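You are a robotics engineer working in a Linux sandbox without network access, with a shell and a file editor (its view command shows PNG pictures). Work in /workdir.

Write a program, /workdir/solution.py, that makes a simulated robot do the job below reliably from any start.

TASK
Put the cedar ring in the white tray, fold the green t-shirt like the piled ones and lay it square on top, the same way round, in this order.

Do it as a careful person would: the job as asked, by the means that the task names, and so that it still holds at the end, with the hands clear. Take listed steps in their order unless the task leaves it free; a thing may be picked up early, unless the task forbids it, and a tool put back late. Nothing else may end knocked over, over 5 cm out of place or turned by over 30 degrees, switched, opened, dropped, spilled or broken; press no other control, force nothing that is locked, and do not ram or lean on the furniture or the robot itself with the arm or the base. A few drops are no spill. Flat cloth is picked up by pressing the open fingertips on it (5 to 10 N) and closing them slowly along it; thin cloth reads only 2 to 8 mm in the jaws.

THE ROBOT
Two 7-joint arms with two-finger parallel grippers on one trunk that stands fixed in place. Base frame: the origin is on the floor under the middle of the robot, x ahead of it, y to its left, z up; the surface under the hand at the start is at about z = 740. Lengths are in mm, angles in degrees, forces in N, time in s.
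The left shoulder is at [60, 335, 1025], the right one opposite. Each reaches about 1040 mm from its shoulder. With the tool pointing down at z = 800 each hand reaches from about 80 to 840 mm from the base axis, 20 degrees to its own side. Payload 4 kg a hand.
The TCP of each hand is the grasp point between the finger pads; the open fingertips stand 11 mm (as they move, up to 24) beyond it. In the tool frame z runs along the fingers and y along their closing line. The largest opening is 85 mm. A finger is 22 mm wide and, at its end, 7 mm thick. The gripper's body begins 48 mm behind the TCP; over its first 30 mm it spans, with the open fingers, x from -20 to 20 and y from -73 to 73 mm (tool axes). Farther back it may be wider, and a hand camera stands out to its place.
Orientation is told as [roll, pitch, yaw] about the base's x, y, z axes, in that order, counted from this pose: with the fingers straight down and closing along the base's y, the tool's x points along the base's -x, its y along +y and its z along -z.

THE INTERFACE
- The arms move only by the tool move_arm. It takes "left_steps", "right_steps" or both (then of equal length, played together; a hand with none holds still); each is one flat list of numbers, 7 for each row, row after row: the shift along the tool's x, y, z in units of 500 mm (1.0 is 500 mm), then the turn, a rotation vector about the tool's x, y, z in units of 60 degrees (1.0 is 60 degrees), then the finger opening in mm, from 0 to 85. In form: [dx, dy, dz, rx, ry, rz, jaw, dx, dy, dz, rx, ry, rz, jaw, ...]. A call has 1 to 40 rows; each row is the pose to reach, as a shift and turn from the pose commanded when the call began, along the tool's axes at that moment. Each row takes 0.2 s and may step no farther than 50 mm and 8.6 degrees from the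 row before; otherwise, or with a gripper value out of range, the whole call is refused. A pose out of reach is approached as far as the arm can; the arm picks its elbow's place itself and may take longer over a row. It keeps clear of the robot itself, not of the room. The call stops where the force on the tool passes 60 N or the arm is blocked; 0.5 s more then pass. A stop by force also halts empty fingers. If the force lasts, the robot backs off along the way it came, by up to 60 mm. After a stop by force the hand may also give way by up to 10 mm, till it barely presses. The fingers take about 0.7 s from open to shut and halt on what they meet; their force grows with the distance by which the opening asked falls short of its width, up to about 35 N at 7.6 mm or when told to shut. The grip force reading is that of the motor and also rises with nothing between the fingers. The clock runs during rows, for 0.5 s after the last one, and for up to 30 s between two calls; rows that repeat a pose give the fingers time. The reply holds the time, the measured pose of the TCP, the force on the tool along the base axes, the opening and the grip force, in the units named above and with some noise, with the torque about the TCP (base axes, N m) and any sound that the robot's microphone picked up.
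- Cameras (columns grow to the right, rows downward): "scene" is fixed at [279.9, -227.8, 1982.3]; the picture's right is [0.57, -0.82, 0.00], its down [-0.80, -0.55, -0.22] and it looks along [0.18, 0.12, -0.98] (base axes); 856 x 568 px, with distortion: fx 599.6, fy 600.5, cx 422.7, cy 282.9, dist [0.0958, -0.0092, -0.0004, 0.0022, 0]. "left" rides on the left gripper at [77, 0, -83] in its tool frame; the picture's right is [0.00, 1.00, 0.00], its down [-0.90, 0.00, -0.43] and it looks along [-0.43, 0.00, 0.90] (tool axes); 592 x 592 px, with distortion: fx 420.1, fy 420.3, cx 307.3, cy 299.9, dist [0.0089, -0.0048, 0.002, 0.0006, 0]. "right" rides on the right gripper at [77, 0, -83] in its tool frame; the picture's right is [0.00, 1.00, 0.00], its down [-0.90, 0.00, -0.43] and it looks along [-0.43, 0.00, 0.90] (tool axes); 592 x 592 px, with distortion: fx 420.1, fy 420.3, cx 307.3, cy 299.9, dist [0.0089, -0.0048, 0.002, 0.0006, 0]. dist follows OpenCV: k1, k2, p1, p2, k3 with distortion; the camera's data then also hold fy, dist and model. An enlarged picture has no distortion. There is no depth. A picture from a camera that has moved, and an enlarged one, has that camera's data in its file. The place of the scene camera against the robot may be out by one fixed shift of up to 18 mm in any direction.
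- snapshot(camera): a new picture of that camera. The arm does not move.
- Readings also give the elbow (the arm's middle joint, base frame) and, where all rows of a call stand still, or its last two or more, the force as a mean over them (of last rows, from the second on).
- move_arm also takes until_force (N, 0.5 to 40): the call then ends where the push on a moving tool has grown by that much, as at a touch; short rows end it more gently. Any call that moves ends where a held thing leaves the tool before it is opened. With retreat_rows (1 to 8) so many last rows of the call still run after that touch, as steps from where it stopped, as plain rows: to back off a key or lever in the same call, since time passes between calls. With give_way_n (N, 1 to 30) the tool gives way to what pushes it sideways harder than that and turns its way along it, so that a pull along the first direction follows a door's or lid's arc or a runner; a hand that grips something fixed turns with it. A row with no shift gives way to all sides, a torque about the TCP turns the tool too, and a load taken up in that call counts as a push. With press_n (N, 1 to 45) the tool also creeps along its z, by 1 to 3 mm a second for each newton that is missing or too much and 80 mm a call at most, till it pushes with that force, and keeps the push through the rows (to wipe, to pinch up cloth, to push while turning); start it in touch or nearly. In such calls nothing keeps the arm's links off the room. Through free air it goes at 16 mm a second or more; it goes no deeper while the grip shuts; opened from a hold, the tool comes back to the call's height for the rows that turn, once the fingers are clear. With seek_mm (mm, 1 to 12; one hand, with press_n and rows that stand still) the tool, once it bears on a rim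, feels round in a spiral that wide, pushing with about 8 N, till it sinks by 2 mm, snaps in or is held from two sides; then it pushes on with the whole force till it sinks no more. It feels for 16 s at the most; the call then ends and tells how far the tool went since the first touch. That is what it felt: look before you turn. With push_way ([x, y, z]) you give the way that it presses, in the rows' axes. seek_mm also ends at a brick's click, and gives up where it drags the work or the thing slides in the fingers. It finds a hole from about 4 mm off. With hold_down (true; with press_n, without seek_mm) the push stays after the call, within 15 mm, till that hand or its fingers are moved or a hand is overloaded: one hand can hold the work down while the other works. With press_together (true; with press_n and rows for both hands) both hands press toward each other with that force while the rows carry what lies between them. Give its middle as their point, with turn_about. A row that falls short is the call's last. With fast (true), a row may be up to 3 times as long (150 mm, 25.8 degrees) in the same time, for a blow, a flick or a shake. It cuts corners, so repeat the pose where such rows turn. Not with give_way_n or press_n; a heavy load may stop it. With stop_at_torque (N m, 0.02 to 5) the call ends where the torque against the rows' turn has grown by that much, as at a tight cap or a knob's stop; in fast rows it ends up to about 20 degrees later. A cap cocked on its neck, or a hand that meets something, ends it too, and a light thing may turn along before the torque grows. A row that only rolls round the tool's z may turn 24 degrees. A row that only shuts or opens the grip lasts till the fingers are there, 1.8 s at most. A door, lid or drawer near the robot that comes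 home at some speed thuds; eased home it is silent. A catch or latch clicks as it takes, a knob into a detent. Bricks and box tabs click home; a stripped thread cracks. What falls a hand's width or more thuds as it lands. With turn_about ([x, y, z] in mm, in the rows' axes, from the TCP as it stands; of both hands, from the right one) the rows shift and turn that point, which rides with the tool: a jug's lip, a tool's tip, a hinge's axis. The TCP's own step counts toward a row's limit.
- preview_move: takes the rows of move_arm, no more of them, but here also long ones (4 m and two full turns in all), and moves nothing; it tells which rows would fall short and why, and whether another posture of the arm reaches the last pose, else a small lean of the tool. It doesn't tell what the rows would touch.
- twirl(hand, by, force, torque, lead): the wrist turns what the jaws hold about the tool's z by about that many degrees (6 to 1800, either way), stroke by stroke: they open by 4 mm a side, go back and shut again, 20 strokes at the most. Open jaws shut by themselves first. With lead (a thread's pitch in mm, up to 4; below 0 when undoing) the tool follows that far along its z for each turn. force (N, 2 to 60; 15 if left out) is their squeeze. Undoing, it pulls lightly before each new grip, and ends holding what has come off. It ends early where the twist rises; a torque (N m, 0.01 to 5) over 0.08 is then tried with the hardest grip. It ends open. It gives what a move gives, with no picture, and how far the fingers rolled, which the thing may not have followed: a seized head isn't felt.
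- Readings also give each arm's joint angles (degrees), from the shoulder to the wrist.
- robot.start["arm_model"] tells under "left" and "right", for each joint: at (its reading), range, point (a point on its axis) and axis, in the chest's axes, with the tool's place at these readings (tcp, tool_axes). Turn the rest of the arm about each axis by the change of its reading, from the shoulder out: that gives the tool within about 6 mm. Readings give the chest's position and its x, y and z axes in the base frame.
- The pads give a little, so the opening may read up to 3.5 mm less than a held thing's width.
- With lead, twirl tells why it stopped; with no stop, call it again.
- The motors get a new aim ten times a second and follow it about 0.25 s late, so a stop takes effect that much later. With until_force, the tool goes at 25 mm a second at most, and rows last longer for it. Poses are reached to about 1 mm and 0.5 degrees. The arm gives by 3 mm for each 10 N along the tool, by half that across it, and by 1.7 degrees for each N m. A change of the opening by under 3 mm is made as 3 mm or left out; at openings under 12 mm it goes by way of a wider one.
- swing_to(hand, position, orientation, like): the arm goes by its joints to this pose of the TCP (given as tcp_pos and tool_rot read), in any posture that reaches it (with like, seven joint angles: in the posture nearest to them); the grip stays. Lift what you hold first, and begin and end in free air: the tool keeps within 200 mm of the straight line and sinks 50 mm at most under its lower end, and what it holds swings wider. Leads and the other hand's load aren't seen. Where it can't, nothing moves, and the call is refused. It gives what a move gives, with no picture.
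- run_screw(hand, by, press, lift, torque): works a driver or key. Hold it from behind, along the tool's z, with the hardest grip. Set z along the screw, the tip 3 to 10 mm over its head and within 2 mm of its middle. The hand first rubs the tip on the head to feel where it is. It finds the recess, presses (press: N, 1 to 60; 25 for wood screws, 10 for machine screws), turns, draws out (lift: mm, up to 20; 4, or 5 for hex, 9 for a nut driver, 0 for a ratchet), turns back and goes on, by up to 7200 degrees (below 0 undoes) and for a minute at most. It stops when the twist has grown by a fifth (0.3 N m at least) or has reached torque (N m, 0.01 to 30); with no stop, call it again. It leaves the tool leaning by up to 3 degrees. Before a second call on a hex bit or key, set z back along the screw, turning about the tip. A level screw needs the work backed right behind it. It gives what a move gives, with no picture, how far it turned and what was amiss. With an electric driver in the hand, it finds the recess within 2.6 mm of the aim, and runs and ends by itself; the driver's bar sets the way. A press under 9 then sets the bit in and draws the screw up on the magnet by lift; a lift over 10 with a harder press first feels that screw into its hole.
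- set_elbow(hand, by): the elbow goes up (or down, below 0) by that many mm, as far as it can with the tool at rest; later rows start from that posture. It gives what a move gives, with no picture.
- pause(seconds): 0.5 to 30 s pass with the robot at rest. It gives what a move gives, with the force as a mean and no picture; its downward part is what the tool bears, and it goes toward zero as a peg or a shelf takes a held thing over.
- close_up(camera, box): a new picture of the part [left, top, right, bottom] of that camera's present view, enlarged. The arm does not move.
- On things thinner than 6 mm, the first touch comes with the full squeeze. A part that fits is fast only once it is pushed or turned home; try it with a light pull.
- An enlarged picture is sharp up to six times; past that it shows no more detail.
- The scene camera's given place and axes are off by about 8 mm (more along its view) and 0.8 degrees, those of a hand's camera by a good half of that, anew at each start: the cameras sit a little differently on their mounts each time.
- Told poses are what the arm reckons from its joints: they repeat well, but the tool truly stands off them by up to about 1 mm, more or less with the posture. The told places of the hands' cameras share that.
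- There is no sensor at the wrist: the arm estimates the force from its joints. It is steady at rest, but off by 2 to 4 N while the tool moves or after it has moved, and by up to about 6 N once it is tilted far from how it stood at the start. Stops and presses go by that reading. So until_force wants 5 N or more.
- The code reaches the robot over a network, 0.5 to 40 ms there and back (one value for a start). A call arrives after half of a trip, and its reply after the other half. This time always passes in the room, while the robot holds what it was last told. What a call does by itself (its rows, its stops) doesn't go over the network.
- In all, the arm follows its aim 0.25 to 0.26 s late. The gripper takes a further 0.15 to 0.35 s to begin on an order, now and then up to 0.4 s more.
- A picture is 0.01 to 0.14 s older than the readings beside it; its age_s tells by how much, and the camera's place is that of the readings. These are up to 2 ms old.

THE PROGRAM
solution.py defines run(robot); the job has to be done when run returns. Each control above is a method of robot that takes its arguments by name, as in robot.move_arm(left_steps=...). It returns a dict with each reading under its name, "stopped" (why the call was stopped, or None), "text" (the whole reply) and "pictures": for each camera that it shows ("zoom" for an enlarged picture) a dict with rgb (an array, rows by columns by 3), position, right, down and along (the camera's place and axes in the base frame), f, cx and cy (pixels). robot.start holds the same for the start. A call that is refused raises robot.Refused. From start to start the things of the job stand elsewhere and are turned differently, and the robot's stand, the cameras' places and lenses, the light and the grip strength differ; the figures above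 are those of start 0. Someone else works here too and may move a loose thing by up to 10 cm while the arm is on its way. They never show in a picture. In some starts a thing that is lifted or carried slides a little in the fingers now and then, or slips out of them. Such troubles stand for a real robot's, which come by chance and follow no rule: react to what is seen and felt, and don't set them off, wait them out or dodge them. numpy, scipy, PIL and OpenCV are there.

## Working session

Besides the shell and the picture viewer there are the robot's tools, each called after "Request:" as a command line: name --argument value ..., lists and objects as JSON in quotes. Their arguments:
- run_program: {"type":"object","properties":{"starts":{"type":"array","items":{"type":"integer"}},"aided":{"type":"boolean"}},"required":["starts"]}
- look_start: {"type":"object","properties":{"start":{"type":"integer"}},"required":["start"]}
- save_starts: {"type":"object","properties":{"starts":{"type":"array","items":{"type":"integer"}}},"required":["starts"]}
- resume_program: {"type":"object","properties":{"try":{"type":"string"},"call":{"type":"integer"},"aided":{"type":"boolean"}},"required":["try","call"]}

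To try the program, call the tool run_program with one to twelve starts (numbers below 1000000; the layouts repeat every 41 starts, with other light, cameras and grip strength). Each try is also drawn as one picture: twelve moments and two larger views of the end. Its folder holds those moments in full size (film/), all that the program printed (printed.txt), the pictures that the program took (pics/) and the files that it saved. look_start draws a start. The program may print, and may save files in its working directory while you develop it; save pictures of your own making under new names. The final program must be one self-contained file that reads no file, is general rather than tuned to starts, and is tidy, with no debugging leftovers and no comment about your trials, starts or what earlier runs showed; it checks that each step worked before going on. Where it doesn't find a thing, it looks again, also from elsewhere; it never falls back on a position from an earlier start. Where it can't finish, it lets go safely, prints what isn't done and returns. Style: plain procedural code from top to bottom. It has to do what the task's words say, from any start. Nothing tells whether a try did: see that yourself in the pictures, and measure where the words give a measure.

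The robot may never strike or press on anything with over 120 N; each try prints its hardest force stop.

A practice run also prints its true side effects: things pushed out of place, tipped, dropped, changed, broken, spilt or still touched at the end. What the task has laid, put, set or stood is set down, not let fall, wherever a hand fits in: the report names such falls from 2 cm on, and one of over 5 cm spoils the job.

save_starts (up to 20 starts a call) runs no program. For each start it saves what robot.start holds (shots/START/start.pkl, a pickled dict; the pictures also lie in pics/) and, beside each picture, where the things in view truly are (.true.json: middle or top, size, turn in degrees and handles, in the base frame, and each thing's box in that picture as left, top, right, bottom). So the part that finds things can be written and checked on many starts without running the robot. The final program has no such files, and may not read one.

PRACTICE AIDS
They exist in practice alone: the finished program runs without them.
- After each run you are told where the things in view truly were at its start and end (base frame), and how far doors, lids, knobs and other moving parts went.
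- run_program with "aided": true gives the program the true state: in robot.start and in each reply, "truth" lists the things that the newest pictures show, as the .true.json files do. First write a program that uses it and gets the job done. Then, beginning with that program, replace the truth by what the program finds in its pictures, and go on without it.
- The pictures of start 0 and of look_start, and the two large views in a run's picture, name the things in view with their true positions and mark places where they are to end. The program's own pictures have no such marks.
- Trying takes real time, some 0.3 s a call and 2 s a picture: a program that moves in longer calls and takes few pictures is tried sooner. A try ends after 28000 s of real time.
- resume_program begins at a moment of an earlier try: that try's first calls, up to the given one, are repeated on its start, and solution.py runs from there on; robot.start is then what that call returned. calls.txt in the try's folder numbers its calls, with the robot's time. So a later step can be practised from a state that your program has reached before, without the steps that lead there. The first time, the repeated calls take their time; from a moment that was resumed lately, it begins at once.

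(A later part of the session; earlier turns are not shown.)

View /workdir/dev/t.png

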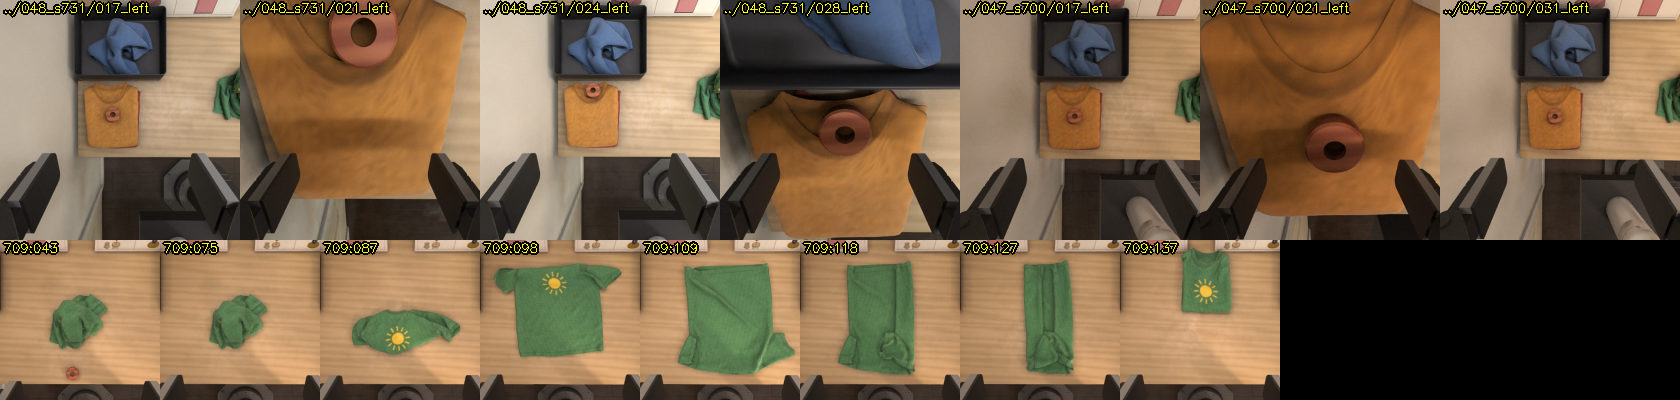

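```bash
cd /workdir; for r in 047_start709 047_start712; do tail -18 runs/$r/calls.txt | awk '{printf "%s:%s:%s ", $1,$2,substr($4,1,2)}'; echo; done
```

```text
105:255.2:mo 106:258.2:mo 107:258.3:sn 108:261.8:mo 109:261.8:sn 110:266.2:mo 111:267.8:mo 112:269.9:mo 113:277.1:mo 114:280.4:mo 115:284.2:mo 116:289.3:mo 117:289.3:sn 118:295.5:mo 119:296.7:mo 120:300.0:mo 121:302.7:mo 122:302.7:sn 
109:277.4:mo 110:281.8:mo 111:285.9:mo 112:286.0:sn 113:291.1:mo 114:293.8:mo 115:296.5:mo 116:299.5:mo 117:302.2:mo 118:305.0:mo 119:307.7:mo 120:311.1:mo 121:313.8:mo 122:316.5:mo 123:319.3:mo 124:321.0:mo 125:323.1:mo 126:323.2:sn 
```

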